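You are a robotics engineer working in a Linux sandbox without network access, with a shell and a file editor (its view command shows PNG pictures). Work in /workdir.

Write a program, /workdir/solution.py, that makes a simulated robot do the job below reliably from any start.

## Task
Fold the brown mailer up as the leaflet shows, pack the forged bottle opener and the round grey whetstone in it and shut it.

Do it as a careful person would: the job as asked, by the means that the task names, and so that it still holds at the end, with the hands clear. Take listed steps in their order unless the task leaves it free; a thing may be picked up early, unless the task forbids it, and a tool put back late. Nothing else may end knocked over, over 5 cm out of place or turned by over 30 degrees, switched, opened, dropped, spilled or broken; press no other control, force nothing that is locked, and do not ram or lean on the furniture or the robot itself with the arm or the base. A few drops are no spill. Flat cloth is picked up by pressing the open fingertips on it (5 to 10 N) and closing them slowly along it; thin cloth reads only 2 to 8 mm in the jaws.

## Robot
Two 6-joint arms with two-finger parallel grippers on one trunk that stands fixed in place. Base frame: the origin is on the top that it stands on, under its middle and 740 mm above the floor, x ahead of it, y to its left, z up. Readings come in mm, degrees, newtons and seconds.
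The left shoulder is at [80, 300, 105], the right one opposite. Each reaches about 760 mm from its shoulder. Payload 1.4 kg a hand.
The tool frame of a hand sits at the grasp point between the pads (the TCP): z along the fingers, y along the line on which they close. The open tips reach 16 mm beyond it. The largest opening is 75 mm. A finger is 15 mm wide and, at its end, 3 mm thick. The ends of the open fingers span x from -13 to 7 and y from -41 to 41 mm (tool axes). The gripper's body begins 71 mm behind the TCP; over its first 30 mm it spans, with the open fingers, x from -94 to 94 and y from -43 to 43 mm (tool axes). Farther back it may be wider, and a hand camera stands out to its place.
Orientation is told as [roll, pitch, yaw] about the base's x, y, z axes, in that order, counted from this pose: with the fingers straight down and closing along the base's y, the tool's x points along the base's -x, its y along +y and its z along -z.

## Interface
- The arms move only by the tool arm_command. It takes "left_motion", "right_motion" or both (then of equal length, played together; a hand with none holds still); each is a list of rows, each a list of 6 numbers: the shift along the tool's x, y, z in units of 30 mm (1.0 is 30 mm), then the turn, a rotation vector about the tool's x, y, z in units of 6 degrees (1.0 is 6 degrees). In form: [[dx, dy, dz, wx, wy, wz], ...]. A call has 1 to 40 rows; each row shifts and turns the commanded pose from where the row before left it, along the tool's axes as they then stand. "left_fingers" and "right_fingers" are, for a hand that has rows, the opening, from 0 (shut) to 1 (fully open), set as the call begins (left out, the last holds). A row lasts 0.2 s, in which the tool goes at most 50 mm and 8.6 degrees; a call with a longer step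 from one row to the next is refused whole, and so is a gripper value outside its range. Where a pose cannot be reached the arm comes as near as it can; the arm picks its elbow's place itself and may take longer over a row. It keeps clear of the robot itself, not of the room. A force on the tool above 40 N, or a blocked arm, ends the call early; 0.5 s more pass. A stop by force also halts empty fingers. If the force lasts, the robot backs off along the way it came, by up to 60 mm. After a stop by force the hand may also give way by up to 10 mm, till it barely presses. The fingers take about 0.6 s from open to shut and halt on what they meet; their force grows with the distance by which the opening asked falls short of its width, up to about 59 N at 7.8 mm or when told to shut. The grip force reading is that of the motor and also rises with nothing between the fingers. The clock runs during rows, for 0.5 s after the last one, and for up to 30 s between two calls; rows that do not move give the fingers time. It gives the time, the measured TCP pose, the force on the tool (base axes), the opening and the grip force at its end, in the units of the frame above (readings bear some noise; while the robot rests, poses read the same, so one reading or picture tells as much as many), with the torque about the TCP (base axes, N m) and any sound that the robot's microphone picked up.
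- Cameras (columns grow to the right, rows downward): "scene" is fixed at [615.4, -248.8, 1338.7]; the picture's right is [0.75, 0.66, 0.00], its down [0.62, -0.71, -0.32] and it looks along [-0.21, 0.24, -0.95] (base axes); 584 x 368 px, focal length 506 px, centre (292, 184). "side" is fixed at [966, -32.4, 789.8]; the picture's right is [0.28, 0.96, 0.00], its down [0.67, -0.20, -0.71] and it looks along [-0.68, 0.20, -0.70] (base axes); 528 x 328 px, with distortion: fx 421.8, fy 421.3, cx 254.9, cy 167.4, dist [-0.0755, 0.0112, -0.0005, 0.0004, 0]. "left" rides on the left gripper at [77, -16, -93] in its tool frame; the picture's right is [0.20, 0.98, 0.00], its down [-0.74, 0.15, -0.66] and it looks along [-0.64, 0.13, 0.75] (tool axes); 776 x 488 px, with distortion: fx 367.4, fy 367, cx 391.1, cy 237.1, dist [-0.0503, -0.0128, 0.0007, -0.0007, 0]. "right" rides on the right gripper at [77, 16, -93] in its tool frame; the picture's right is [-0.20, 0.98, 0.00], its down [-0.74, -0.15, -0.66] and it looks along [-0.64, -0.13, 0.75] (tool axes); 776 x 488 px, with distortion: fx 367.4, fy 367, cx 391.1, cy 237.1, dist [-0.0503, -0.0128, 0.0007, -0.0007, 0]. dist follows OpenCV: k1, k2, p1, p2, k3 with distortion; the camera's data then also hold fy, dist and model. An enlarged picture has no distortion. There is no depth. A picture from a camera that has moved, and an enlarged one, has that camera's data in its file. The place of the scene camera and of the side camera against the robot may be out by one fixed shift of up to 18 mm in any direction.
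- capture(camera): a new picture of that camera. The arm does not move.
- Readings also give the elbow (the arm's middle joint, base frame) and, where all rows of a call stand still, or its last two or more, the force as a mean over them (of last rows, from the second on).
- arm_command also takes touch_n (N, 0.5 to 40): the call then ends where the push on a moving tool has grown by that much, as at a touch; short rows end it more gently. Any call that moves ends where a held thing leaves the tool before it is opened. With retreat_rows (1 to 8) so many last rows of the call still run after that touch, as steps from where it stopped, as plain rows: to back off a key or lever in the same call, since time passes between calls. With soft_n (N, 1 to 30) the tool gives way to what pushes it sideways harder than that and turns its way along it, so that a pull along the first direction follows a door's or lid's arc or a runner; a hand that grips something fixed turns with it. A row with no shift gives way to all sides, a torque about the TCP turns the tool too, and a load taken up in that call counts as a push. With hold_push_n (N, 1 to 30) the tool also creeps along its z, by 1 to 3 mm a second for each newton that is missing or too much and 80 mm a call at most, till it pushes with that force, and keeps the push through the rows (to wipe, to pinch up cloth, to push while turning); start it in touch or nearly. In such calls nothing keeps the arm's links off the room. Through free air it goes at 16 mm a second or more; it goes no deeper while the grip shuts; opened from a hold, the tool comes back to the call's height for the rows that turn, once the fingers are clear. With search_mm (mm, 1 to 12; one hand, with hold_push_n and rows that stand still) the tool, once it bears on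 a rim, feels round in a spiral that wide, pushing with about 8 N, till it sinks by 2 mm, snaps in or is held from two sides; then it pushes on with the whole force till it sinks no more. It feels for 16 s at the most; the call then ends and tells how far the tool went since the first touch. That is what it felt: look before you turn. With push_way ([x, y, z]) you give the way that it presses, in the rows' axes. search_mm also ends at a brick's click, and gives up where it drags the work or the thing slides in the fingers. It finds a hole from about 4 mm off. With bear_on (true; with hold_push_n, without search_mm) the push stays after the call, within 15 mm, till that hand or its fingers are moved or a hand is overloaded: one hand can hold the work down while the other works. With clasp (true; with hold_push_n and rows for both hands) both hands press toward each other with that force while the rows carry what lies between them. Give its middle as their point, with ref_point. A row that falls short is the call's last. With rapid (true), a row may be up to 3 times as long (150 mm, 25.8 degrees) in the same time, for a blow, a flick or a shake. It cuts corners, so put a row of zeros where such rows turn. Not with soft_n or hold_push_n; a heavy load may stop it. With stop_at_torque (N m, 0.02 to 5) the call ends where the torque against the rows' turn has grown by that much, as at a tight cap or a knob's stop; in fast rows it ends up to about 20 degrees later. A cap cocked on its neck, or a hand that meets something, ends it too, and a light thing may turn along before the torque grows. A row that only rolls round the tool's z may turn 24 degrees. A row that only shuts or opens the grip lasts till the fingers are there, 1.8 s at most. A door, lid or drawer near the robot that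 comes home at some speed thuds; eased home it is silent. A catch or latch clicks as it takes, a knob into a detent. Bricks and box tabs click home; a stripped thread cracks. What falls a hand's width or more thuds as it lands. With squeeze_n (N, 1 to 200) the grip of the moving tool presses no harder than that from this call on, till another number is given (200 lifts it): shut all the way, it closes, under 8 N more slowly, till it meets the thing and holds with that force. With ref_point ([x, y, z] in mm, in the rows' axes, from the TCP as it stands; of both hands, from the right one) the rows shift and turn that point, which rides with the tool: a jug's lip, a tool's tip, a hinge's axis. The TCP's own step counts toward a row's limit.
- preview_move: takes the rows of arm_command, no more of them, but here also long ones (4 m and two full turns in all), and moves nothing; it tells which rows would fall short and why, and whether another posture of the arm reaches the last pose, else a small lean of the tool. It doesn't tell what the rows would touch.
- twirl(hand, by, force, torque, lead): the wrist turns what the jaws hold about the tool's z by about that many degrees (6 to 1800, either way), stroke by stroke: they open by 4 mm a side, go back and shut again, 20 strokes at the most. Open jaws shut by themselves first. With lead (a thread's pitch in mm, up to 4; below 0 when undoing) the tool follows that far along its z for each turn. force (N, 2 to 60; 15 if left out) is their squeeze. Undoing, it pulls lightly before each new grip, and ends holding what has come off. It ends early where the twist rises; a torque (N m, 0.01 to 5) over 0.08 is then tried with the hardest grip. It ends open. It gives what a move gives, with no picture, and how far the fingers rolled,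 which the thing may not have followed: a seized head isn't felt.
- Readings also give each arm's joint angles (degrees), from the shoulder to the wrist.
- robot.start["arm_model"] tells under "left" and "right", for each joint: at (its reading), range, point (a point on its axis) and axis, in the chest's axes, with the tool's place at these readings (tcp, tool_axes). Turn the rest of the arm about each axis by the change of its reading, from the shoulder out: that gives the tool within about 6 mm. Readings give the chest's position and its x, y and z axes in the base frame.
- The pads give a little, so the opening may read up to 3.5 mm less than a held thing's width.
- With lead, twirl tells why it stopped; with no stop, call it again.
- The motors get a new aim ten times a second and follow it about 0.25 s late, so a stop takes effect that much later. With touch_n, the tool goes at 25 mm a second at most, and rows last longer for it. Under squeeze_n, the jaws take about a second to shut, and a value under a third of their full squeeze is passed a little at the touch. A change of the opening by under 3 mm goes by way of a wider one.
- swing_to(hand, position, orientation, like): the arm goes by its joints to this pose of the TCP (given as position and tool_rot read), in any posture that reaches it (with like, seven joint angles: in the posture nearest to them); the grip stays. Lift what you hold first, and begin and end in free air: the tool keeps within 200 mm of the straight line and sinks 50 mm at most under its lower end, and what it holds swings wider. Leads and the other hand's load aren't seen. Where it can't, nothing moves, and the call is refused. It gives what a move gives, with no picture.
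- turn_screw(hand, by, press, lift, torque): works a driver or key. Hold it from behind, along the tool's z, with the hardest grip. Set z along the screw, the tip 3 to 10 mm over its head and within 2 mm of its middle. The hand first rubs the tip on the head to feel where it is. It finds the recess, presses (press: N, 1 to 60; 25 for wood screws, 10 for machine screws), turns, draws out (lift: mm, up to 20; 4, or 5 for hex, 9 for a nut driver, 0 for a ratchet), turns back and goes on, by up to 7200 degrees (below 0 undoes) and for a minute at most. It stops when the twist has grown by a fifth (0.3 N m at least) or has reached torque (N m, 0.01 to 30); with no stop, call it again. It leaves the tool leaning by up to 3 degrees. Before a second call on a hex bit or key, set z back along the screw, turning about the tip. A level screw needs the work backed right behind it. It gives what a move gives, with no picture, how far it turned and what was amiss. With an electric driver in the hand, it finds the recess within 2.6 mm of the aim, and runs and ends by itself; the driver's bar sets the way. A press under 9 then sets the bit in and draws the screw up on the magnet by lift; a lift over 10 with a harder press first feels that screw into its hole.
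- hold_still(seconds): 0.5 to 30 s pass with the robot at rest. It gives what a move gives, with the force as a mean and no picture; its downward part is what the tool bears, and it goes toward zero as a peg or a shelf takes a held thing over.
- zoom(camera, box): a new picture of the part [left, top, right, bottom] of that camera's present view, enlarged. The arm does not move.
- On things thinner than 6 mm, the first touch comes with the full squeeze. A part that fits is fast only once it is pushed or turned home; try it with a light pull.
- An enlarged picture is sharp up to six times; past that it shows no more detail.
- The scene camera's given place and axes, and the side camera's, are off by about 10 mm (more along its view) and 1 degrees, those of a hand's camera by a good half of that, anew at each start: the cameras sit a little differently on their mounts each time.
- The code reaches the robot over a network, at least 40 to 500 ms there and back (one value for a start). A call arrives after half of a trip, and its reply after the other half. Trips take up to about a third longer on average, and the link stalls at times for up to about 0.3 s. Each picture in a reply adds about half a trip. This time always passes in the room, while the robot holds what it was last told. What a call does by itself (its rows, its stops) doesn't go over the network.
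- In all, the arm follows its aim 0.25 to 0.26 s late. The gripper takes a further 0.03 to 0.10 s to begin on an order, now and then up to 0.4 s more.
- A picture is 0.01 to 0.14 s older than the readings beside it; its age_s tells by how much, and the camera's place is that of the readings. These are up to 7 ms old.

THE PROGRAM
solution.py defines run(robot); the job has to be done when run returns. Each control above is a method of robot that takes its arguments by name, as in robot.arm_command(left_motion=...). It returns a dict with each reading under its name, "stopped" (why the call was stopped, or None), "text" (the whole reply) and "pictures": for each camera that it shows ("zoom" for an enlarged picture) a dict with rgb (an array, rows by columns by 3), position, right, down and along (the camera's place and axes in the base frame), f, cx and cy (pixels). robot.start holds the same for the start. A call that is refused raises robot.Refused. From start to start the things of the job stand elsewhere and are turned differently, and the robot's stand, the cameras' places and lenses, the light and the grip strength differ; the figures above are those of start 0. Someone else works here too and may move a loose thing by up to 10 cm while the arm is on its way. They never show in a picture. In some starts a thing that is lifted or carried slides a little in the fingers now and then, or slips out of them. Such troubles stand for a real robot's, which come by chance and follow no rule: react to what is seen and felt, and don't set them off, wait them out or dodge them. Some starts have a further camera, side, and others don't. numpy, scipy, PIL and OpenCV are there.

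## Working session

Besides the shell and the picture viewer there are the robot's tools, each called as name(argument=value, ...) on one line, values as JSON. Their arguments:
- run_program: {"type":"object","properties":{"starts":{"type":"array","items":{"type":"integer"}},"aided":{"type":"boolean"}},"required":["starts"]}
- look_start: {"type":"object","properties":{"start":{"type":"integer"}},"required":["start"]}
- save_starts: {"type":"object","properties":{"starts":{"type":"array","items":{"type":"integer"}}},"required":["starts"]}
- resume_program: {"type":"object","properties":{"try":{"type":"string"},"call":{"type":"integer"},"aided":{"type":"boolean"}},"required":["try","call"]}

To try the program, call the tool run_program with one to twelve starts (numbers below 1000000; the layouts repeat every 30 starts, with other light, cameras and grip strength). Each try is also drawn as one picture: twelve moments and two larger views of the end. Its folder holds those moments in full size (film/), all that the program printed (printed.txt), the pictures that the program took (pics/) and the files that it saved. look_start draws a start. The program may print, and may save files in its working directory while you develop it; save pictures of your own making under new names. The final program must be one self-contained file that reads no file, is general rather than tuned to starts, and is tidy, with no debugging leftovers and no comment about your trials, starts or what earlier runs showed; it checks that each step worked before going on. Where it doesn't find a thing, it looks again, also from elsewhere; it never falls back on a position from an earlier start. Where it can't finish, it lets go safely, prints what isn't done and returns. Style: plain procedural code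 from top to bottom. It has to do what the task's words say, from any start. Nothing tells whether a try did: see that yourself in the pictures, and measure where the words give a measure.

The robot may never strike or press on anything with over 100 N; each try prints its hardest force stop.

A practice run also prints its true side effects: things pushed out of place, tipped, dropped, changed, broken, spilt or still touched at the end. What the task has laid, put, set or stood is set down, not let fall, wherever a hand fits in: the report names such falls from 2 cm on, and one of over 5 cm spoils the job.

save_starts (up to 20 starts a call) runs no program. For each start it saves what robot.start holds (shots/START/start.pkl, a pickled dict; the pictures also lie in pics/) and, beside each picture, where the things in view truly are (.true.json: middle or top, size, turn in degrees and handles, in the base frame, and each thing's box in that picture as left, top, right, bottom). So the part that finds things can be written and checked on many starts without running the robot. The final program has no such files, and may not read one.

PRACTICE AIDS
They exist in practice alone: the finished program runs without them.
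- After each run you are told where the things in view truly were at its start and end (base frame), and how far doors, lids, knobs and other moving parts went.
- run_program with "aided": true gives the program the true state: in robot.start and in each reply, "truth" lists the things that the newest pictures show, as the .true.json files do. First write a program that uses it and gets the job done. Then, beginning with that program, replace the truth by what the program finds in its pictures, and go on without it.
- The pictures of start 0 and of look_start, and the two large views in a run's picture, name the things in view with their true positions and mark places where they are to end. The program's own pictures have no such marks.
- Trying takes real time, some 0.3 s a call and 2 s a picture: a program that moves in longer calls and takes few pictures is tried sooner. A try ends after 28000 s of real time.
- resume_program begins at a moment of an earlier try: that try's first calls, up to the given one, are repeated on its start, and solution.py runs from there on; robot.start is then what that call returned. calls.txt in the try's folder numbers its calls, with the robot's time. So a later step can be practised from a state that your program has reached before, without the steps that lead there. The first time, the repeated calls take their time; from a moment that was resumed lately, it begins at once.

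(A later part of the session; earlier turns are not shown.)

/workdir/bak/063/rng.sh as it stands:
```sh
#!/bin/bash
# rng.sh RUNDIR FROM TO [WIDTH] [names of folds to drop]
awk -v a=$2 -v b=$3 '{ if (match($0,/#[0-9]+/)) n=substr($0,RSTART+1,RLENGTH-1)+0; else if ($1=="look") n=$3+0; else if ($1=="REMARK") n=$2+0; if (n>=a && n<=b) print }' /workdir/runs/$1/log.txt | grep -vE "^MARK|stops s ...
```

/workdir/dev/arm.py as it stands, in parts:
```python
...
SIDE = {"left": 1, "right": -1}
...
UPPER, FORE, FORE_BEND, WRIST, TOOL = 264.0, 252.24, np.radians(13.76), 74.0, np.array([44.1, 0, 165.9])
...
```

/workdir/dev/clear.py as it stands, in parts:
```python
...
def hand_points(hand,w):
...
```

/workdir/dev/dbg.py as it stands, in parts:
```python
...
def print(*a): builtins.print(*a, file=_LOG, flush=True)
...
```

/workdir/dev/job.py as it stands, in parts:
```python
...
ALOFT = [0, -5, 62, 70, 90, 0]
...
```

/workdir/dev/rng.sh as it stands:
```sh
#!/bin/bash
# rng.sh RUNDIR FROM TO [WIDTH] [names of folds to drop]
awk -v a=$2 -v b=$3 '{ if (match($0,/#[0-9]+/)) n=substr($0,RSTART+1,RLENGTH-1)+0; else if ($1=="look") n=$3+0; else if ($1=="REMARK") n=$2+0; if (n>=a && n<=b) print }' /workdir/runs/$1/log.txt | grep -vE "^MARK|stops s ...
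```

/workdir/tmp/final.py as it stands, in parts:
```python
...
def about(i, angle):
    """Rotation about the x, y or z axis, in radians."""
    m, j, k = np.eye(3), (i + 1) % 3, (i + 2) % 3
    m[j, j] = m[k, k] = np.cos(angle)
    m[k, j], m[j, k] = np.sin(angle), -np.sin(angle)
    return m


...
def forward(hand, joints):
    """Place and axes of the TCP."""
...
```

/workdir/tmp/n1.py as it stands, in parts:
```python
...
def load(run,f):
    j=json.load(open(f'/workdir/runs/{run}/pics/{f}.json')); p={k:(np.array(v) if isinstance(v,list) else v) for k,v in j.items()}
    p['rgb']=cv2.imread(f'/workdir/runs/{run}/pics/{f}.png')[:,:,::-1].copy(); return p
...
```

```bash
cd /workdir; mkdir -p bak/073; cp dev/*.py bak/073/; python3 - <<'E'
import cv2,numpy as np,json,glob
ims=[]
for n in (6,25):
    row=[cv2.resize(cv2.imread(f),None,fx=1.5,fy=1.5) for f in sorted(glob.glob(f'shots/{n}/pics/*scene.png'))]
    ims.append(row[0])
    T={}
    for f in glob.glob(f'shots/{n}/pics/*.true.json'):
        for t in json.load(open(f))['things']: T[t['name']]=t
    for k,t in T.items():
        if k in('brown mailer','leaflet','forged bottle opener','round grey whetstone'): print(n,k,t.get('centre'),t.get('yaw'),t.get('size'))
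cv2.imwrite('tmp/odd.png',np.hstack(ims))
E
ls shots/6/pics shots/25/pics; cat dev/carry.py
```

```text
6 brown mailer [234.0, 378.0, 2.0] -75.0 [196.0, 105.0, 3.0]
6 forged bottle opener [413.0, 656.0, 9.0] 22.0 [133.0, 42.0, 17.0]
6 round grey whetstone [62.0, 95.0, 9.0] -84.0 [55.0, 55.0, 17.0]
6 leaflet [348.0, -7.0, 133.0] -146.0 [420.0, 193.0, 265.0]
25 brown mailer [344.0, -461.0, 2.0] 63.0 [196.0, 105.0, 3.0]
25 forged bottle opener [-6.0, -162.0, 9.0] -120.0 [133.0, 42.0, 17.0]
25 round grey whetstone [471.0, -649.0, 9.0] -4.0 [55.0, 55.0, 17.0]
shots/25/pics:
000_left.json
000_left.png
000_left.true.json
000_right.json
000_right.png
000_right.true.json
000_scene.json
000_scene.png
000_scene.true.json
000_side.json
000_side.png
000_side.true.json

shots/6/pics:
000_left.json
000_left.png
000_left.true.json
000_right.json
000_right.png
000_right.true.json
000_scene.json
000_scene.png
000_scene.true.json
000_side.json
000_side.png
000_side.true.json


# For each thing: the jaws' opening round it, the widths at which they hold it, and half its length.
JAWS = {OPENER: (40, 11, 25), STONE: (75, 48, 59)}
EXTENT = {OPENER: 67, STONE: 28}


def foot(hand):
    return np.array([60.0, 300 * SIDE[hand]])


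def bearing(way):
    return np.degrees(np.arctan2(way[1], way[0]))


def heading_to(degrees):
    return np.array([np.cos(np.radians(degrees)), np.sin(np.radians(degrees))])


def from_box(x, y):
    centre, frame = box_frame()
    return (centre + frame @ [x, y, 0])[:2]


def on_table(stance, up=0.0, push=0.0):
    """The waypoint of a stance: the fingertips' x, y, z in the base frame, the heading toward which the hand leans
    and has its camera, that lean, and its lean aside."""
    x, y, z, heading, tilt, side = stance
    toward = spin(UP, heading - state["belief"][2]) @ X
    return pose(to_box([x, y, z + up]), spin(toward, side) @ leaning(toward, tilt, toward), push=-push * UP)


def across(hand, start, end):
    """Waypoints from one stance to another that keep clear of the arm's own foot."""
    ends = np.array([start, end], float)
    ends[:, :2] -= foot(hand)
    ends[:, 3] = [wrapped(stance[3] - bearing(-stance[:2])) for stance in ends]
    least, way = np.linalg.norm(ends[:, :2], axis=1).min(), []
    for t in np.linspace(0, 1, 7)[1:]:
        stance = ends[0] + t * (ends[1] - ends[0])
        stance[3] += bearing(-stance[:2])
        stance[:2] = foot(hand) + stance[:2] * max(1, min(least + 150 * min(t, 1 - t), 260) / np.linalg.norm(stance[:2]))
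        way.append(on_table(stance))
    return way


def leaflet_room(places):
    """How far places are from the leaflet's stand."""
    x, y, yaw = state["leaflet"]
    local = (places - [x, y]) @ spin(UP, yaw)[:2, :2]
    return np.linalg.norm(np.maximum(np.abs(local - [0, 96]) - [210, 96], 0), axis=-1)


def body_room(hand, waypoint):
    """Roughly how far a hand keeps from the robot's post and feet and from the leaflet."""
    place, axes = forward(hand, solve(hand, waypoint)[0])
    corners = [[x, y, z] for x, half, z in ((0, 25, 16), (-50, 35, -35), (-94, 43, -80), (104, 25, -105), (-44, 35, -190)) for y in (-half, half)]
    points = place + corners @ axes.T
    post = np.linalg.norm(points[:, :2] - [10, 0], axis=1) - np.where(points[:, 2] < 70, 62, 30)
    feet = [np.linalg.norm(np.maximum(np.abs(points[:, :2] - foot(h)) - [0, 45] * (points[:, 2:] < 50), 0), axis=1) - 75 for h in SIDE]
    return min(post.min(), np.min(feet), leaflet_room(points[:, :2]).min() - 15)


def way_is_clear(hand, waypoints):
    """Asks the robot whether the arm gets through these waypoints without meeting itself."""
    goals = [solve(hand, waypoint) for waypoint in waypoints]
    if min(room for _, _, room in goals) < 1:
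        return False
    rows, (p, r), q = [], state["aim"][hand], state["goal"][hand]
    for goal, _, _ in goals:
        count = min(int(np.abs(goal - q).max() / 8) + 1, 40 // len(goals))
        for t in np.arange(1, count + 1) / count:
            p1, r1 = forward(hand, q + t * (goal - q))
            rows.append([float(v) for v in np.r_[r.T @ (p1 - p) / 30, turn_of(r.T @ r1) / 6]])
            p, r = p1, r1
        q = goal
    return "fall short" not in call("preview_move", **{hand + "_motion": rows})["text"]


def lookouts():
    """Pictures of the table from ever more places; the arms move only when one more is asked for."""
    yield from map(picture, state["shift"])
    swing({hand: [ALOFT] for hand in SIDE}, dict.fromkeys(SIDE, 75))
    for hand in SIDE:
        for turn, roll in ((0, 105), (35, 105), (35, -105), (0, -105)):
            swing({hand: [np.add(ALOFT, [turn, 0, 0, 12, 0, roll])]})
            pictures = [picture(hand)] + [picture("scene")] * (turn > 0 and roll > 0)
            swing({hand: [ALOFT]})
            yield from pictures


def search(name, pictures=()):
    """Looks for a thing all over the table, but not on the leaflet, in the tray or where a closer look has shown that it isn't."""
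    best, (*middle, yaw) = (None, 0.5), state["leaflet"]
    leaflet = [[*middle, 0] + spin(UP, yaw) @ [x, *point] for x in (-205, 205) for point in ((5, 0), (110, 230), (185, 0))]
    tray = [[*from_box(x, y), z] for x, y, z in product((-110, 110), (-65, 65), (0, 110))]
    for pic in chain(pictures, lookouts()):
        pic = {**pic, "mask": pic["mask"].copy()}
        for place in state["not at"][name]:
            (u, v), depth = project(pic, [*place[:2], 8])
            if depth > 100:
                cv2.circle(pic["mask"], (int(u), int(v)), int(40 * pic["f"] / depth), 1, -1)
        for corners in [leaflet] + [tray] * bool(state["locked"]):
            outline, depth = project(pic, corners)
            if depth.min() > 30:
                cv2.fillConvexPoly(pic["mask"], cv2.convexHull(np.clip(outline, -3000, 3000).astype(np.int32)), 1)
        best = max(best, find_thing(name, pic, np.array([300.0, 0]), 720, 4.0), key=lambda match: match[1])
        print("   search", name, best)
        if best[1] > 0.64:
            break
    if best[0] is None:
        raise Stuck("the %s is nowhere to be seen" % name)
    state["things"][name] = best[0]


def grasps(name, hand):
    """Ways to take a thing, the best first: hand, shift along the opener, turn against the thing, lean and lean aside."""
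    x, y, yaw = state["things"][name]
    home, rated = bearing(foot(hand) - [x, y]) - yaw, []
    if name == STONE:
        ways = [(0, home + turn, 0) for turn in (0, -25, 25, -50, 50, -80, 80)]
    else:
        ways = product((8, -15, -35), (0, 180), (0, -10, 10, -20, 20, -30, 30))
    for (shift, turn, side), tilt in product(ways, (25, 17, 32, 8, 37, 42, 46, -4)):
        grasp = hand, shift, turn, tilt, side
        stations = [on_table(stance_for(state["things"][name], grasp), up) for up in (0, 25)]
        room = min(solve(hand, waypoint)[2] for waypoint in stations)
        if room > 2:
            cost = abs(tilt - 25) + 1.5 * abs(side) + abs(shift - 8) / 2 + abs(wrapped(turn - home)) / 20
            rated.append((cost - 2 * min(room, 10) - 1.5 * min(body_room(hand, stations[0]), 30), grasp))
    return [grasp for _, grasp in sorted(rated)]


def effort(name, hand):
    """How ill a hand is suited to take a thing: far from it, with an unknown camera, or after missing."""
    distance = np.linalg.norm(foot(hand) - state["things"][name][:2])
    return distance / 100 + 40 * (hand not in state["calibrated"]) + 20 * state["misses"][hand]


def stance_for(thing, grasp):
    """The stance of a grasp on a thing that lies at (x, y, yaw)."""
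    _, shift, turn, tilt, side = grasp
    place = thing[:2] + heading_to(thing[2]) * shift - heading_to(thing[2] + turn) * 4
    return np.r_[place, max(2, tilt - 37), thing[2] + turn, tilt, side]


def overlook(name, hand, stance, share):
    """A stance above another, drawn back by that share of what brings the whole thing into the camera's view."""
    heading = heading_to(stance[3])
    back = share * (EXTENT[name] - 26 + (state["things"][name][:2] - stance[:2]) @ heading)
    above = np.r_[stance[:2] + back * heading, 50, stance[3], min(stance[4], 17), stance[5]]
    for _ in range(30):
        if solve(hand, on_table(above))[2] > 4:
            return above
        above[:2] += 8 * unit(foot(hand) - above[:2])
    return stance + [0, 0, 23, 0, 0, 0]


def descent(stance, margin=0):
    """The way down to a stance, or one that is that much nearer to the robot's post."""
    stance = np.r_[stance[:2] + margin * unit([10, 0] - stance[:2]), stance[2:]]
    return [on_table(stance, 20), on_table(stance)]


def gate(hand, z=96):
    """The stance beside the folded tray through which a hand comes and goes."""
    s = -SIDE[hand]
    return np.r_[from_box(230 * s, 48), z, state["belief"][2] + 90 - 100 * s, 22, 0]


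def aside(s):
    """Where the hand on side s leaves the tray to the other."""
    return pose([255 * s, 15, 125], posed(s, 22, -4, 20))


def close_look(name, hand):
    """Finds a thing under a hand's camera, and tells whether it lies about as expected. If it doesn't show, what
    the fingers hide is filled in from a second picture. A thing that is not found is forgotten."""
    expected, pic = state["things"].pop(name), picture(hand)
    found, score = find_thing(name, pic, expected[:2], 150, 2.0)
    if score < 0.55:
        grip(hand, 0)
        shut = picture(hand)
        grip(hand, 75)
        pic.update(rgb=np.where(pic["mask"][..., None], shut["rgb"], pic["rgb"]), mask=pic["mask"] & shut["mask"])
        found, score = find_thing(name, pic, expected[:2], 150, 2.0)
    if score < 0.45:
        found, score = find_thing(name, pic, expected[:2], 40, 2.0)
        score *= 1.4
    print("   near", found, score, expected)
    if score < 0.45:
        if from_above(pic, expected, 30, 3, 8)[1].mean() > 0.7:
            state["not at"][name].append(expected)
        else:
            state["misses"][hand] += 1
        return False
    if name == STONE:
        found[2] = expected[2]
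    elif score < 0.65 and abs(wrapped(found[2] - expected[2])) > 160:
        found[2] += 180
    state["things"][name] = found
    return np.linalg.norm(found[:2] - expected[:2]) < 55 and abs(wrapped(found[2] - expected[2])) < 25


def pick_up(name, grasp, above):
    """Grips a thing and lifts it a little. Gives the grasp as it came out and the hand's stance, or None."""
    hand, thing = grasp[0], state["things"][name]
    stance = stance_for(thing, grasp)
    if not way_is_clear(hand, descent(stance, 4)):
        return None
    move(hand, descent(stance)[:1], JAWS[name][0], step=10)
    move(hand, descent(stance)[1:], step=10)
    grip(hand, 0)
    if not JAWS[name][1] < width(hand) < JAWS[name][2]:
        state["misses"][hand] += 1
        grip(hand, JAWS[name][0])
        move(hand, [on_table(stance, 25), on_table(above)])
        return None
    state["carrying"] = name, hand
    late = (from_box(*hand_pose(hand)[0][:2]) - stance[:2]) @ heading_to(thing[2]) * (name == OPENER)
    move(hand, [on_table(stance, 25)], step=10); say("lifted %.0f" % late, hand)
    return (hand, grasp[1] + late, *grasp[2:]), stance + [0, 0, 25, 0, 0, 0]


def take(name, hands, tray):
    """Looks at a thing from near by, grips it and lifts it a little. Gives the grasp and the stance, if it did."""
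    for hand in hands:
        if tray:
            travel({hand: [on_table(gate(hand))]})
        grip(hand, 75, rest=0)
        ways = grasps(name, hand)[:25]
        first = 3 * state["misses"][hand] % max(len(ways), 1)
        for grasp, share in product(ways[first:] + ways[:first], (1, 0.5, 0)):
            stance = stance_for(state["things"][name], grasp)
            above = overlook(name, hand, stance, share)
            way = across(hand, gate(hand), above) if tray else [on_table(above)]
            if way_is_clear(hand, way + descent(stance, 6)):
                break
        else:
            continue
        print("   grasp", name, grasp, share)
        travel({hand: way})
        taken = close_look(name, hand) and pick_up(name, grasp, above)
        if not taken and tray:
            travel({hand: way[-2::-1] + [on_table(gate(hand))]})
        elif not taken:
            swing({hand: [ALOFT]})
        return taken
    raise Stuck("the %s is out of reach" % name)


def set_down(name, hand, stance, up):
    """Lowers the thing in the hand till it rests, lets go and lifts the hand that far."""
    if width(hand) < JAWS[name][1]:
        raise Stuck("the %s slipped out of the fingers" % name)
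    move(hand, [on_table(stance, 10), on_table(stance), on_table(stance, 0, 2)], step=9); say("down", hand)
    state["carrying"], state["things"][name][:2] = None, stance[:2]
    move(hand, [on_table(stance, 1)], width(hand) + 9, rest=2)
    move(hand, [on_table(stance, up)], step=15)


def ground_map(pictures):
    """Places on a grid, and how far each is from the table's edge and from whatever stands on the table."""
    cell, centre = 10.0, np.array([300.0, 0])
    seen = ground = 0
    for pic in pictures:
        colour, valid = from_above(pic, centre, 800, cell, 0)
        light, warmth = ground_of(colour, valid)
        seen = seen + valid.astype(np.float32)
        ground = ground + (valid & (warmth > -0.05) & (warmth < 0.4) & (np.abs(light) < 0.4) & (colour[..., 1] > -0.05)).astype(np.float32)
    share = sum(weight * cv2.GaussianBlur(ground, (0, 0), blur) for weight, blur in ((1, 2), (0.05, 8)))
    share /= sum(weight * cv2.GaussianBlur(seen, (0, 0), blur) for weight, blur in ((1, 2), (0.05, 8))) + 0.002
    steps = np.arange(-800, 801, cell)
    grid = centre + np.stack(np.meshgrid(steps, steps), -1)
    free = share > 0.62
    for place in [[10, 0], *map(foot, SIDE), *state["things"].values(), state["belief"]]:
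        free |= np.linalg.norm(grid - place[:2], axis=-1) < 65
    free |= leaflet_room(grid) < 40
    room = cv2.distanceTransform(free.astype(np.uint8), cv2.DIST_L2, 5) * cell
    labels = cv2.connectedComponents((room > 45).astype(np.uint8))[1]
    return grid, room * (labels == labels.flat[np.linalg.norm(grid - state["belief"][:2], axis=-1).argmin()])


def card_room(places):
    """How far places are from where the flat mailer lies, slides and turns."""
    start, end = state["belief"][:3], spot_for(state["belief"][2])
    rim = EDGES[1][::6] @ spin(UP, start[2])[:2, :2].T
    room = np.linalg.norm(places - TURNING_SPOT, axis=-1) - 250
    for t in np.linspace(0, 1, 6):
        room = np.minimum(room, cKDTree(rim + start[:2] + t * (end - start)[:2]).query(places)[0])
    return room


def in_the_way(name):
    x, y, yaw = state["things"][name]
    return card_room(np.array([x, y]) + np.outer([-1, 0, 1], heading_to(yaw)) * (EXTENT[name] - 28)).min() < -5


def parking(name, hand, grid, room):
    """Places for a thing that is in the way, the best first, and the room that the best leaves. Where this hand
    has none, they are places at which the other hand can take the thing over."""
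    def distance(place):
        return np.linalg.norm(grid - place[:2], axis=-1)

    other = state["things"][STONE if name == OPENER else OPENER]
    reach = distance(foot(hand))
    room = np.min([room - 70, distance(other) - 110, leaflet_room(grid) - 90, (reach - 200) / 2, 580 - reach, grid[..., 0] - 100], 0)
    clear = np.min([room, card_room(grid) - EXTENT[name], grid[..., 1] * SIDE[hand] - 80], 0)
    if clear.max() > -15:
        merit = np.minimum(clear, 45) - distance(state["things"][name]) / 40
    else:
        merit = np.min([room, 520 - distance(foot(hand) * [1, -1]), grid[..., 0] - 160], 0).clip(None, 15) - distance(state["things"][name]) / 10
    return [grid.reshape(-1, 2)[i] for i in np.argsort(-merit, None)[:40:4]], clear.max()


def park(name):
    """Moves a thing out of the mailer's way."""
    places = {hand: parking(name, hand, *state["ground"]) for hand in SIDE}
    taken = take(name, sorted(SIDE, key=lambda hand: effort(name, hand) - np.clip(places[hand][1], -20, 15)), False)
    if taken:
        grasp, start = taken
        hand = grasp[0]
        for place, turn in ((place, turn) for place in places[hand][0] for turn in (0, 40, -40, 80, -80)):
            thing = np.r_[place, bearing(foot(hand if places[hand][1] > -15 else HAND[SIDE[hand]]) - place) + turn - grasp[2]]
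            end = stance_for(thing, grasp)
            way = across(hand, start, end + [0, 0, 30, 0, 0, 0])
            if min(body_room(hand, waypoint) for waypoint in way[2:]) > 10 and way_is_clear(hand, way + [on_table(end)]):
                print("   park", thing, places[hand][1])
                state["things"][name] = thing
                move(hand, way, step=25)
                break
        else:
            end = start - [0, 0, 25, 0, 0, 0]
        set_down(name, hand, end, 35)
        swing({hand: [ALOFT]})


def survey():
    """Finds the flat mailer, the leaflet and the two things, and maps the table."""
    first = {camera: picture(camera) for camera in state["shift"]}
    rise()
    best = None, 0.15
    for pic in chain(first.values(), lookouts()):
        best = max(best, find_mailer(pic, np.array([300.0, 0]), 520, range(0, 360, 5)), key=lambda match: match[1])
        print("   blank", best)
        if best[1] > 0.55:
            break
    if best[0] is None:
        raise Stuck("the mailer is nowhere to be seen")
    state["belief"][:3] = best[0]
    for hand, _ in best_spots():
        for point in good_spots(hand)[:3]:
            if hand not in state["calibrated"] and elbow_room(hand, point) > (0 if state["calibrated"] else -60):
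                hover({hand: point})
                swing({hand: [ALOFT]})
    pictures = []
    for camera, shift in state["shift"].items():
        now = picture(camera)
        found, score = find_mailer(now, state["belief"][:2], 70, state["belief"][2] + np.arange(-4, 5, 2))
        error = np.r_[state["belief"][:2] - found[:2], 0] if score > 0.3 else np.zeros(3)
        shift += error
        pictures += [{**pic, "position": now["position"] + error} for pic in (now, first[camera])]
    found, score = max(map(find_leaflet, pictures), key=lambda match: match[1])
    state["leaflet"] = found if score > 0.5 else np.array([9e3, 0, 0])
    print("   leaflet", found, score, state["shift"])
    if leaflet_room(TURNING_SPOT) < 200:
        raise Stuck("the leaflet stands where the mailer has to be folded")
    for name in JAWS:
        search(name, pictures)
    state["ground"] = ground_map(pictures)


def clear_away(name):
    """Sets a thing aside if it lies where the mailer is to be slid and folded."""
    for _ in range(6):
        if name not in state["things"]:
            search(name)
        if not in_the_way(name):
            return
        park(name)
    raise Stuck("the %s is still in the way" % name)


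def tray_room(hand, stance, opening):
    """How far a hand keeps from the open tray's walls and lid."""
    place, axes = on_table(stance)[:2]
    fingers = [np.linspace(part[:-1], part[1:], 4) for part in (finger_points(opening, side) for side in (-1, 1))]
    body = [[x, y, -71] for x in (-94, -40, 10) for y in (-43, 43)] + [[x, y - 16 * SIDE[hand], -86] for x in (70, 81, 92, 104) for y in (-17, 0, 17)]
    x, y, z = (place + (np.r_[np.reshape(fingers, (-1, 3)), body] - TIP) @ axes.T).T
    walls = np.maximum(np.abs(np.maximum(np.abs(x) - 95, np.abs(y) - 55)) - 5, z - 62)
    q = solve(hand, on_table(stance))[0]
    link = box_frame()[1].T @ about(2, -SIDE[hand] * np.radians(q[0])) @ about(1, np.radians(q[1:4].sum()))
    motor = place - axes @ (TOOL + TIP) - 95 * link[:, 0]
    return min(walls.min(), np.min(53 + 0.06 * z - y), 20 + 0.06 * motor[2] - motor[1])


def stances_in_tray(name, grasp):
    """Ways to lay a thing in the tray, the best first. The opener lies askew along the front wall, the stone behind its tail."""
    hand, shift, turn, tilt, side = grasp
    if name == OPENER:
        state["ring side"] = ring = -SIDE[hand] * (-1 if turn else 1)
        spots = [(ring * x, y, 90 - ring * (90 - skew)) for x, y, skew in ((8, -14, 11), (8, -11, 13), (8, -7, 16), (8, -6, 11))]
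    else:
        spots = [(-state["ring side"] * x, y, -90 - turn) for x, y in ((42, 16), (38, 12), (31, 8))]
    rated = []
    for rank, (x, y, yaw) in enumerate(spots):
        for lean, aside in product((5, 10, 15, 20, 25, 30), (-16, -8, 0, 8, 16)):
            stance = stance_for(np.r_[from_box(x, y), state["belief"][2] + yaw], (hand, shift, turn, lean, aside))
            stance[2] = CARD + max(2, tilt - 37) + np.radians(abs(lean - tilt)) * (EXTENT[name] - 10) * 0.7
            if min(solve(hand, on_table(stance, up))[2] for up in (0, 96 - stance[2])) > 2:
                room = tray_room(hand, stance, width(hand) + 9)
                rated.append((4 * rank + abs(lean - tilt) + abs(aside - side) - 4 * min(room, 5), room, *stance))
    print("   tray", np.array(sorted(rated)[:2]))
    return [np.array(row[2:]) for row in sorted(rated)]


def carry_in(name, grasp, start):
    """Carries a thing low over the table, lifts it over the side wall and lays it in the tray."""
    hand, s = grasp[0], -SIDE[grasp[0]]
    low = np.r_[gate(hand, start[2] + 5)[:4], min(grasp[3], 30), 0]
    move(hand, across(hand, start, low) + [on_table(gate(hand))], step=25); say("gate", hand)
    doubt(3, 1.5)
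    look(hand, {"back": 3, "front": 3})
    for end in stances_in_tray(name, grasp)[:12]:
        height = 96 + 1.5 * max(abs(lean - grasp[3]) for lean in (end[4], gate(hand)[4])) * EXTENT[name] / 67
        over = np.r_[end[:2] - 14 * box_frame()[1][:2, 1] * (name == STONE), height, end[3:]]
        side = np.r_[from_box(130 * s, -18), height, over[3] + wrapped(gate(hand)[3] - over[3]) / 4, over[4:]]
        way = [on_table(stance) for stance in (gate(hand, height), side, over)]
        if way_is_clear(hand, way + [on_table(end)]):
            break
    else:
        raise Stuck("the %s cannot be brought into the tray" % name)
    move(hand, way, step=18); say("over", hand); shot("over")
    end[:2] += np.clip(over[:2] - from_box(*hand_pose(hand)[0][:2]), -10, 10) * 0.7
    move(hand, [on_table(end, 45)], step=15); say("in", hand)
    set_down(name, hand, end, 45); shot("down")
    move(hand, way[::-1], step=25)
    travel({hand: [aside(s)]})
    before = state["belief"][:2].copy()
    doubt(3, 1.5)
    see(hand, {"back": 3, "lid": 3})
    if np.linalg.norm(state["belief"][:2] - before) > 20:
        raise Stuck("the tray was pushed aside")


def pack(name):
    travel({HAND[s]: [aside(s)] for s in HAND})
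    for _ in range(6):
        if name not in state["things"]:
            search(name)
        place = state["things"][name][:2]
        if np.all(np.abs(to_box([*place, 0])[:2]) < [80, 45]):
            return
        taken = take(name, sorted(SIDE, key=lambda hand: effort(name, hand)), True)
        if taken:
            carry_in(name, *taken)
    raise Stuck("the %s could not be picked up" % name)
```

View /workdir/tmp/odd.png

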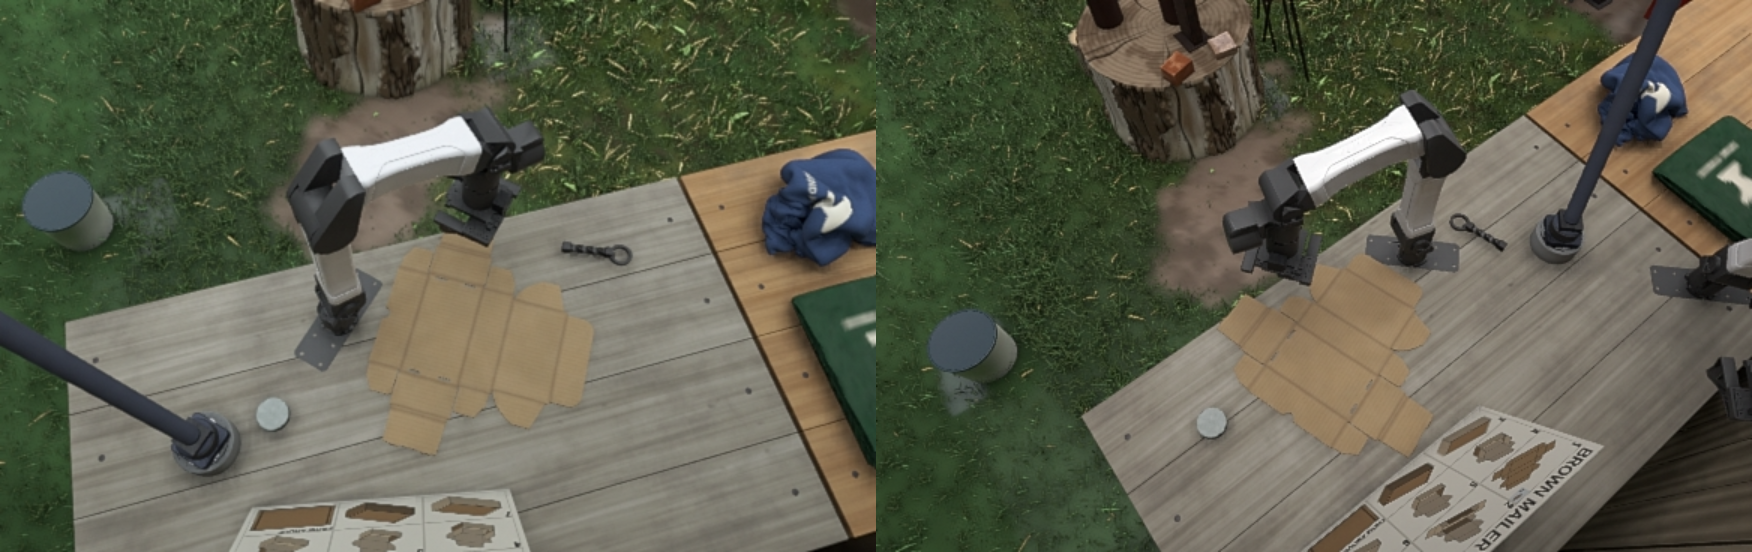

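```bash
cd /workdir; grep -E "leaflet|blank|search|grasp|park|slid|Trouble|REMARK|DONE" runs/068_start115/log.txt | cut -c1-190 | head -40; grep -E "leaflet" runs/068_start96/log.txt | head -3; python3 - <<'E'
import cv2,numpy as np
a=[cv2.imread(f'/workdir/shots/25/pics/000_{c}.png') for c in ('side','left','right')]
cv2.imwrite('/workdir/tmp/odd.png',np.hstack([cv2.resize(x,(640,402)) for x in a]))
E
```

```text
   blank (array([ 325., -465.,   65.]), np.float32(0.79670185))
   leaflet [ 520. -300.  312.] 0.9233101672785621 {'scene': array([25.,  5.,  0.]), 'side': array([10., -5.,  0.])}
   search bottle opener (array([  -4., -160.,  240.]), np.float32(0.7929268))
   search whetstone (array([ 480., -660.,    0.]), np.float32(0.70822054))
DONE find the things #11 t18 | box [ 344 -461   63] 2.0 0 
DONE set the bottle opener aside #11 t18 | box [ 344 -461   63] 2.0 0 
DONE set the whetstone aside #11 t18 | box [ 344 -461   63] 2.0 0 
slid #20 t41 | box [209 -71  33] 2.0 0 
slid #29 t55 | box [228 -41  34] 2.0 0 
   REMARK 30 ['stopped in row 4 (left hand): the force on the tool passed its limit at 40 N (the readings are from after the stop); the commanded pose is now the measured one']
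   REMARK 31 ['stopped in row 5 (left hand): the force on the tool passed its limit at 40 N (the readings are from after the stop); the commanded pose is now the measured one']
Trouble: a move was stopped: stopped in row 5 (left hand): the force on the tool passed its limit at 40 N (the readings.
slid #49 t88 | box [221 -33   4] 2.0 0 
slid #58 t103 | box [216 -33 -14] 2.0 0 
slid #67 t117 | box [207 -31 -42] 2.0 0 
slid #77 t132 | box [192   0 -92] 2.0 0 
slid #89 t145 | box [224  -1 -92] 2.0 0 
DONE slide the mailer into place #89 t145 | box [224  -1 -92] 2.0 0 
   REMARK 101 ['stopped in row 17 (right hand): the force on the tool passed its limit at 40 N (the readings are from after the stop); the commanded pose is now the measured one']
DONE lift the front wall #114 t202 | box [237  -1 -90] 2.0 0 front=25
   REMARK 133 ['the left forearm leant on something, up to 22 N', 'stopped in row 13 (left hand): the arm was blocked; the commanded pose is now the measured one']
Trouble: a move was stopped: stopped in row 13 (left hand): the arm was blocked; the commanded pose is now the measured.
   REMARK 139 ['the left forearm leant on something, up to 33 N', 'stopped in row 5 (left hand): the arm was blocked; the commanded pose is now the measured one']
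   REMARK 140 ['the left forearm leant on something, up to 15 N', 'stopped in row 4 (left hand): the arm was blocked; the commanded pose is now the measured one']
   REMARK 143 ['the left forearm leant on something, up to 14 N', 'stopped in row 4 (left hand): the arm was blocked; the commanded pose is now the measured one']
Trouble: a move was stopped: stopped in row 4 (left hand): the arm was blocked; the commanded pose is now the measured .
   REMARK 149 ['the left forearm leant on something, up to 16 N', 'stopped in row 5 (left hand): the arm was blocked; the commanded pose is now the measured one']
   REMARK 150 ['the left forearm leant on something, up to 11 N', 'stopped in row 5 (left hand): the arm was blocked; the commanded pose is now the measured one']
Trouble: the mailer does not look as it should.
Trouble: the mailer does not look as it should.
   leaflet [290.  70. 216.] 0.8745636745577766 {'scene': array([  0., -20.,   0.]), 'side': array([  0., -10.,   0.])}
```

View /workdir/tmp/odd.png

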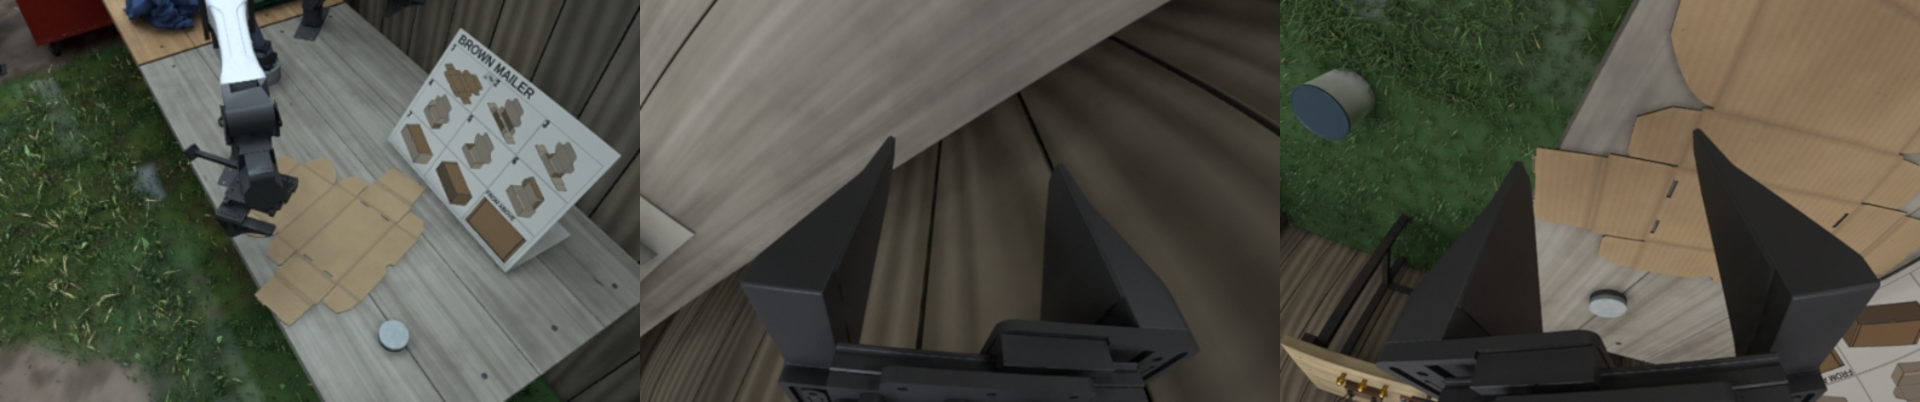

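```bash
cd /workdir; cat > tmp/w1.py <<'E'
import sys,pickle,numpy as np,json,cv2
exec(open('/workdir/dev/clear.py').read())
S=pickle.load(open('/workdir/shots/25/start.pkl','rb'))
def ground(c,u,v,z=0):
    p=S['pictures'][c]; d=np.array(p['along'])+np.array(p['right'])*(u-p['cx'])/p['f']+np.array(p['down'])*(v-p['cy'])/p['f']; o=np.array(p['position']); return o+d*(z-o[2])/d[2]
print([ground('scene',u,v).round() for u,v in ((497,368),(584,281),(139,277),(432,77))])
print([ground('side',u*528/640,v*328/402).round() for u,v in ((345,5),(440,85),(555,190),(640,270))])
print([ground('left',(u-640)*776/640,v*488/402).round() for u,v in ((640,335),(1020,92),(1170,0))])
x=pickle.load(open('/workdir/tmp/caps.pkl','rb')); N='base plate link1 upper fore wrist wmotor motor railA railB fingA fingB cam stalk post pole'.split(); Lk=[0,0,1,2,3,4,4,6,6,6,6,6,6,6,-1,-1]
def ends(hand,q):
    s,q=SIDE[hand],np.radians(q); a,b,c=q[1],q[1]+q[2]-FORE_BEND,q[1]+q[2]+q[3]; sw=about(2,-s*q[0]); o=np.array([60,300*s,105.]); sh=o+sw@[20,0,0]
    Ra,Rb,Rc=sw@about(1,a),sw@about(1,b),sw@about(1,c); el=sh+Ra[:,2]*UPPER; w1=el+Rb[:,2]*FORE; w2=w1+Rc[:,2]*WRIST; Ry=Rc@about(0,-s*(q[4]-np.pi/2)); Rt=Ry@about(2,-s*q[5]); M=np.diag([1,-s,1.])
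    F=[(o,M),(o,sw@M),(sh,Ra@M),(w1,Rb@M),(w2,Rc@M),(w2,Ry@M),(w2+Rt@TOOL,Rt@M),(np.zeros(3),M)]
    return np.array([[F[l][0]+F[l][1]@p[k:k+3] for k in(0,3)] for l,p in zip(Lk,x)])
if __name__=='__main__':
  L=pickle.load(open('/workdir/runs/068_start115/log.pkl','rb'))
  for n in (0,29,30,31,101,133,139,140,143,149,150):
    R=[l for l in L if l[0]==n][0][2] if n else S
    h='right' if n==101 else 'left'
    q=np.delete(np.array(R[h+'_joint angles']),2); E=ends(h,q)
    k=np.array([.707,.707,0]); d=(E@k).max(1)+x[:,6]; i=d[:14].argmax()
    print(n,q.round(),N[i],d[i].round(),E[i].round().tolist(),R[h+'_contact_force'])
E
python3 tmp/w1.py; ls runs/068_start115 | head -20
```

```text
[array([628.,  80.,   0.]), array([377., 340.,   0.]), array([ 521., -880.,    0.]), array([-294.,  -54.,    0.])]
[array([149., 418.,   0.]), array([489.,  91.,   0.]), array([ 776., -211.,    0.]), array([ 930., -379.,    0.])]
[array([ 806., -185.,    0.]), array([299., 286.,   0.]), array([226., 357.,   0.])]
0 [ 11.   4. 101.  76.  90.  11.] railA 524.0 [[415.0, 321.0, 227.0], [372.0, 187.0, 180.0]] [0.2, 0.7, 0.1]
calls.txt
film
film.png
fit_007.jpg
fit_014.jpg
fit_020.jpg
fit_023.jpg
fit_029.jpg
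fit_041.jpg
fit_042.jpg
fit_049.jpg
fit_051.jpg
fit_052.jpg
fit_058.jpg
fit_060.jpg
fit_061.jpg
fit_067.jpg
fit_069.jpg
fit_070.jpg
fit_077.jpgTraceback (most recent call last):
  File "/workdir/tmp/w1.py", line 20, in <module>
    q=np.delete(np.array(R[h+'_joint angles']),2); E=ends(h,q)
                         ~^^^^^^^^^^^^^^^^^^^
KeyError: 'left_joint angles'
```

```bash
cd /workdir; sed -i "s/R=\[l for l in L if l\[0\]==n\]\[0\]\[2\] if n else S/R=[l for l in L if l[0]==n][0][3]['reply'] if n else S/" tmp/w1.py; python3 tmp/w1.py | tail -n +4; dev/rng.sh 068_start115 114 136 150
```

```text
0 [ 11.   4. 101.  76.  90.  11.] railA 524.0 [[415.0, 321.0, 227.0], [372.0, 187.0, 180.0]] [0.2, 0.7, 0.1]
29 [ 2. -8. 62. 85. 84.  2.] railA 515.0 [[360.0, 363.0, 494.0], [349.0, 224.0, 442.0]] [-16.9, -12.1, -2.0]
30 [  6. -10.  69.  76.  88.   8.] railA 507.0 [[361.0, 350.0, 485.0], [358.0, 210.0, 437.0]] [-0.8, -0.9, -1.1]
31 [ 10. -10.  74.  71.  89.  10.] railA 507.0 [[378.0, 334.0, 468.0], [373.0, 193.0, 422.0]] [0.0, -0.9, -0.2]
101 [ 51.  24. 104.  70.  51. -42.] fore 300.0 [[123.0, -153.0, 357.0], [326.0, 98.0, 181.0]] [-0.6, 0.5, -0.6]
133 [ 17.  27.  85.  84.  58. -78.] wmotor 476.0 [[530.0, 139.0, 179.0], [383.0, 165.0, 234.0]] [-1.3, -0.6, -0.5]
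139 [ 17.  26.  83.  86.  60. -78.] wmotor 476.0 [[528.0, 141.0, 194.0], [381.0, 166.0, 248.0]] [-1.3, -0.1, -0.3]
140 [ 17.  24.  82.  86.  63. -70.] wmotor 477.0 [[527.0, 143.0, 216.0], [377.0, 168.0, 263.0]] [0.0, -0.9, 0.5]
143 [ 16.  21.  84.  86.  64. -74.] wmotor 479.0 [[520.0, 152.0, 229.0], [369.0, 176.0, 271.0]] [0.9, -0.7, 0.0]
149 [ 16.  18.  82.  87.  66. -73.] wmotor 480.0 [[517.0, 158.0, 268.0], [362.0, 181.0, 298.0]] [-0.2, -0.5, -1.0]
150 [ 15.  16.  81.  87.  68. -65.] wmotor 481.0 [[513.0, 163.0, 289.0], [357.0, 185.0, 311.0]] [-0.2, -0.6, 0.5]
 look right 114 476 0.87 [225.2 8.4 -85.6] front=25(1)
prised #114 R [48 -60 36] w75 off [-1 5 -4] | [237 -1 -90] front=25
DONE lift the front wall #114 | [237 -1 -90] front=25
 look left 117 574 0.87 [230.9 9.8 -87. ] 
 look right 120 453 0.61 [231.9 8.8 -86.4] front=25(0)
met #121 R [14 -80 13] w40 off [-4 4 -4] | [237 -1 -90] front=26
drawn #122 R [12 -64 36] w40 off [-4 6 -2] | [237 -1 -90] 4.0 2 front=47
drawn #123 R [16 -40 54] w40 off [-9 -4 1] | [239 -2 -89] 7.0 5 back=6 front=70
gripped #126 R [22 -54 31] w2 off [-3 4 -2] | [240 -3 -88] 3.0 1 front=77
nearer #128 R [20 -38 35] w2 off [-5 13 2] | [211 -6 -93] 6.0 3 back=3 front=86 
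 look left 130 466 0.56 [207.6 2.1 -92.4] 
cranked #132 R [17 94 128] w2 off [-8 -5 -3] L [-59 99 -1] w0 off [-9 17 -3] | [276 -10 -92] 53.0 104 back=104 front=12 
 REMARK 133 ['the left forearm leant on something, up to 22 N', 'stopped in row 13 (left hand): the arm was blocked; the commanded pose is now the mea
Trouble: a move was stopped: stopped in row 13 (left hand): the arm was blocked; the commanded pose is now the measured.
RETRY #133 | [279 -10 -93] 55.0 99 back=98 front=18
 RANGE right [17.4 17.7 76.7 88.4 32.7 -60.2]
 RANGE left [16. 28. 81.1 87.7 58.5 -79.6]
 RANGE left [14.9 29. 76.9 91.5 58.9 -80.9]
 RANGE left [13.7 30.2 72.3 95.5 59.3 -82.1]
 RANGE left [12.6 31.7 67.3 99.6 59.7 -83.3]
 RANGE left [12.6 32. 64. 102.6 59.7 -83.3]
 RANGE left [12.6 32.5 60.3 105.7 59.7 -83.3]
```

View /workdir/runs/068_start115/film.png

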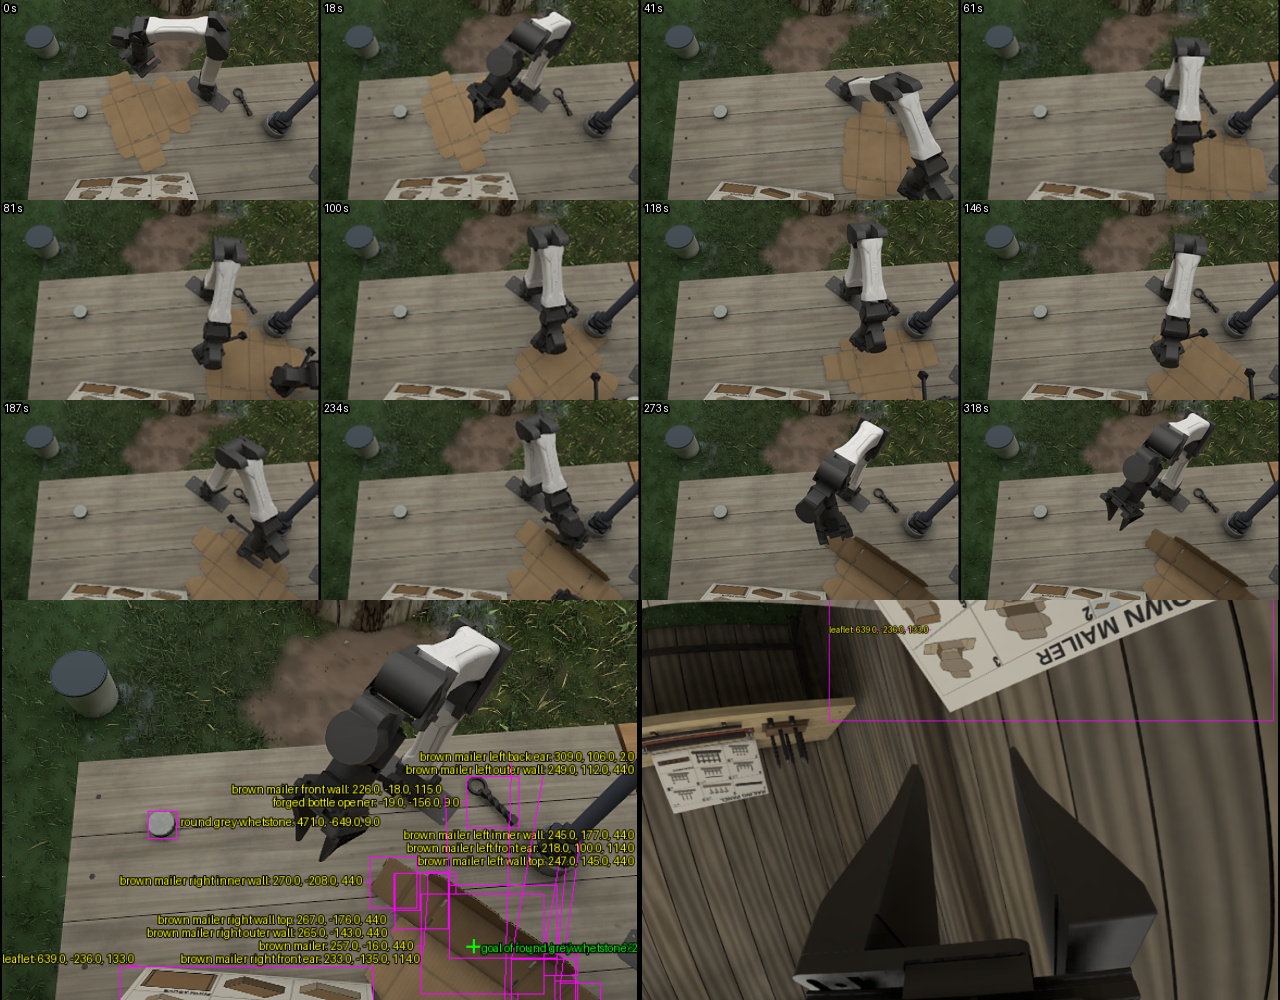

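```bash
cd /workdir; cat > tmp/w2.py <<'E'
import sys,pickle,numpy as np
exec(open('/workdir/dev/clear.py').read())
def cyl(a,b,r,n=12):
    a,b=np.array(a,float),np.array(b,float); d=(b-a)/np.linalg.norm(b-a); u=np.cross(d,[.3,.5,.8]); u/=np.linalg.norm(u); v=np.cross(d,u)
    return np.array([p+r*(np.cos(t)*u+np.sin(t)*v) for p in(a,b) for t in np.arange(n)*2*np.pi/n])
def body(hand,q,w=40):
    s,qq=SIDE[hand],np.radians(q); a,b,c=qq[1],qq[1]+qq[2]-FORE_BEND,qq[1]+qq[2]+qq[3]; sw=about(2,-s*qq[0]); o=np.array([60,300*s,105.]); sh=o+sw@[20,0,0]
    Ra,Rb,Rc=sw@about(1,a),sw@about(1,b),sw@about(1,c); el=sh+Ra[:,2]*UPPER; w1=el+Rb[:,2]*FORE
    p,r=forward(hand,q); out={k:p+P[::7]@r.T for k,P in hand_points(hand,w).items()}
    out['wrist']=w1+cyl((0,0,-20),(0,0,74),36)@Rc.T; out['wmotor']=w1+cyl((-100,0,74),(30,0,74),30)@Rc.T; out['fore']=cyl(el,w1,36)
    return out
n=np.array([.72,.694,0])
def worst(hand,q):
    B=body(hand,q); k=max(B,key=lambda k:(B[k]@n).max()); return (B[k]@n).max(),k
if __name__=='__main__':
  L=pickle.load(open('/workdir/runs/068_start115/log.pkl','rb'))
  for c in (1,2,11,29,30,31,133,139,140,143,149,150):
    R=[l for l in L if l[0]==c][0][3]['reply']; print(c,worst('left',np.delete(np.array(R['left_joint angles']),2)),end=' ')
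  print('\nALOFT',worst('left',np.array(ALOFT,float)))
  import re
  run=sys.argv[1]; L=pickle.load(open(f'/workdir/runs/{run}/log.pkl','rb')); marks={int(m[1]):m[0] for m in re.findall(r'DONE (.*?) #(\d+)',open(f'/workdir/runs/{run}/log.txt').read())}
  last=None
  for l in L:
    R=l[3]['reply']
    for h in SIDE:
      q=np.delete(np.array(R[h+'_joint angles']),2); d,k=worst(h,q)
      if d>475 and (h,round(d))!=last: print('%d%s:%.0f%s'%(l[0],h[0],d,'A' if np.abs(q-ALOFT).max()<4 else k[:2]),end=' '); last=(h,round(d))
    if l[0] in marks: print('| DONE',marks[l[0]])
E
python3 tmp/w2.py 070_start120
```

```text
1 (np.float64(498.2015753853683), 'wmotor') 2 (np.float64(498.2015753853683), 'wmotor') 11 (np.float64(484.36958542869195), 'f+1') 29 (np.float64(483.88946303920136), 'f+1') 30 (np.float64(478.1385829962324), 'f+1') 31 (np.float64(478.12660156597565), 'f+1') 133 (np.float64(502.5563441965349), 'wmotor') 139 (np.float64(502.3935560032255), 'wmotor') 140 (np.float64(502.21459391365227), 'wmotor') 143 (np.float64(502.68064546767926), 'wmotor') 149 (np.float64(502.82108611741296), 'wmotor') 150 (np.float64(502.70949944175754), 'wmotor') 
ALOFT (np.float64(525.1332994425645), 'f+1')
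1l:616wm 3l:528f+ 4l:524A 9l:525A | DONE find the things
17l:527A 27l:786wm 28l:783wm 29l:782wm 30l:785wm 31l:526A | DONE set the whetstone aside
| DONE slide the mailer into place
77l:524A 96l:523A | DONE lift the front wall
123l:533wm | DONE raise the front and back walls
| DONE turn the right ears in
167l:571wm 170l:500wm | DONE turn the left ears in
| DONE lock the right side wall
227l:558wm | DONE lock the left side wall
| DONE set the tray straight
272l:478wm 276l:770wm 279l:760f+ 280l:759f+ 281l:760f+ 282l:756f+ | DONE pack the bottle opener
298l:634wm 301l:621f+ 302l:619f+ | DONE pack the whetstone
| DONE crease the lid's wings
| DONE fold the right wing in
363l:497wm 364l:485wm | DONE fold the left wing in
| DONE fold the tuck
| DONE shut the lid
```

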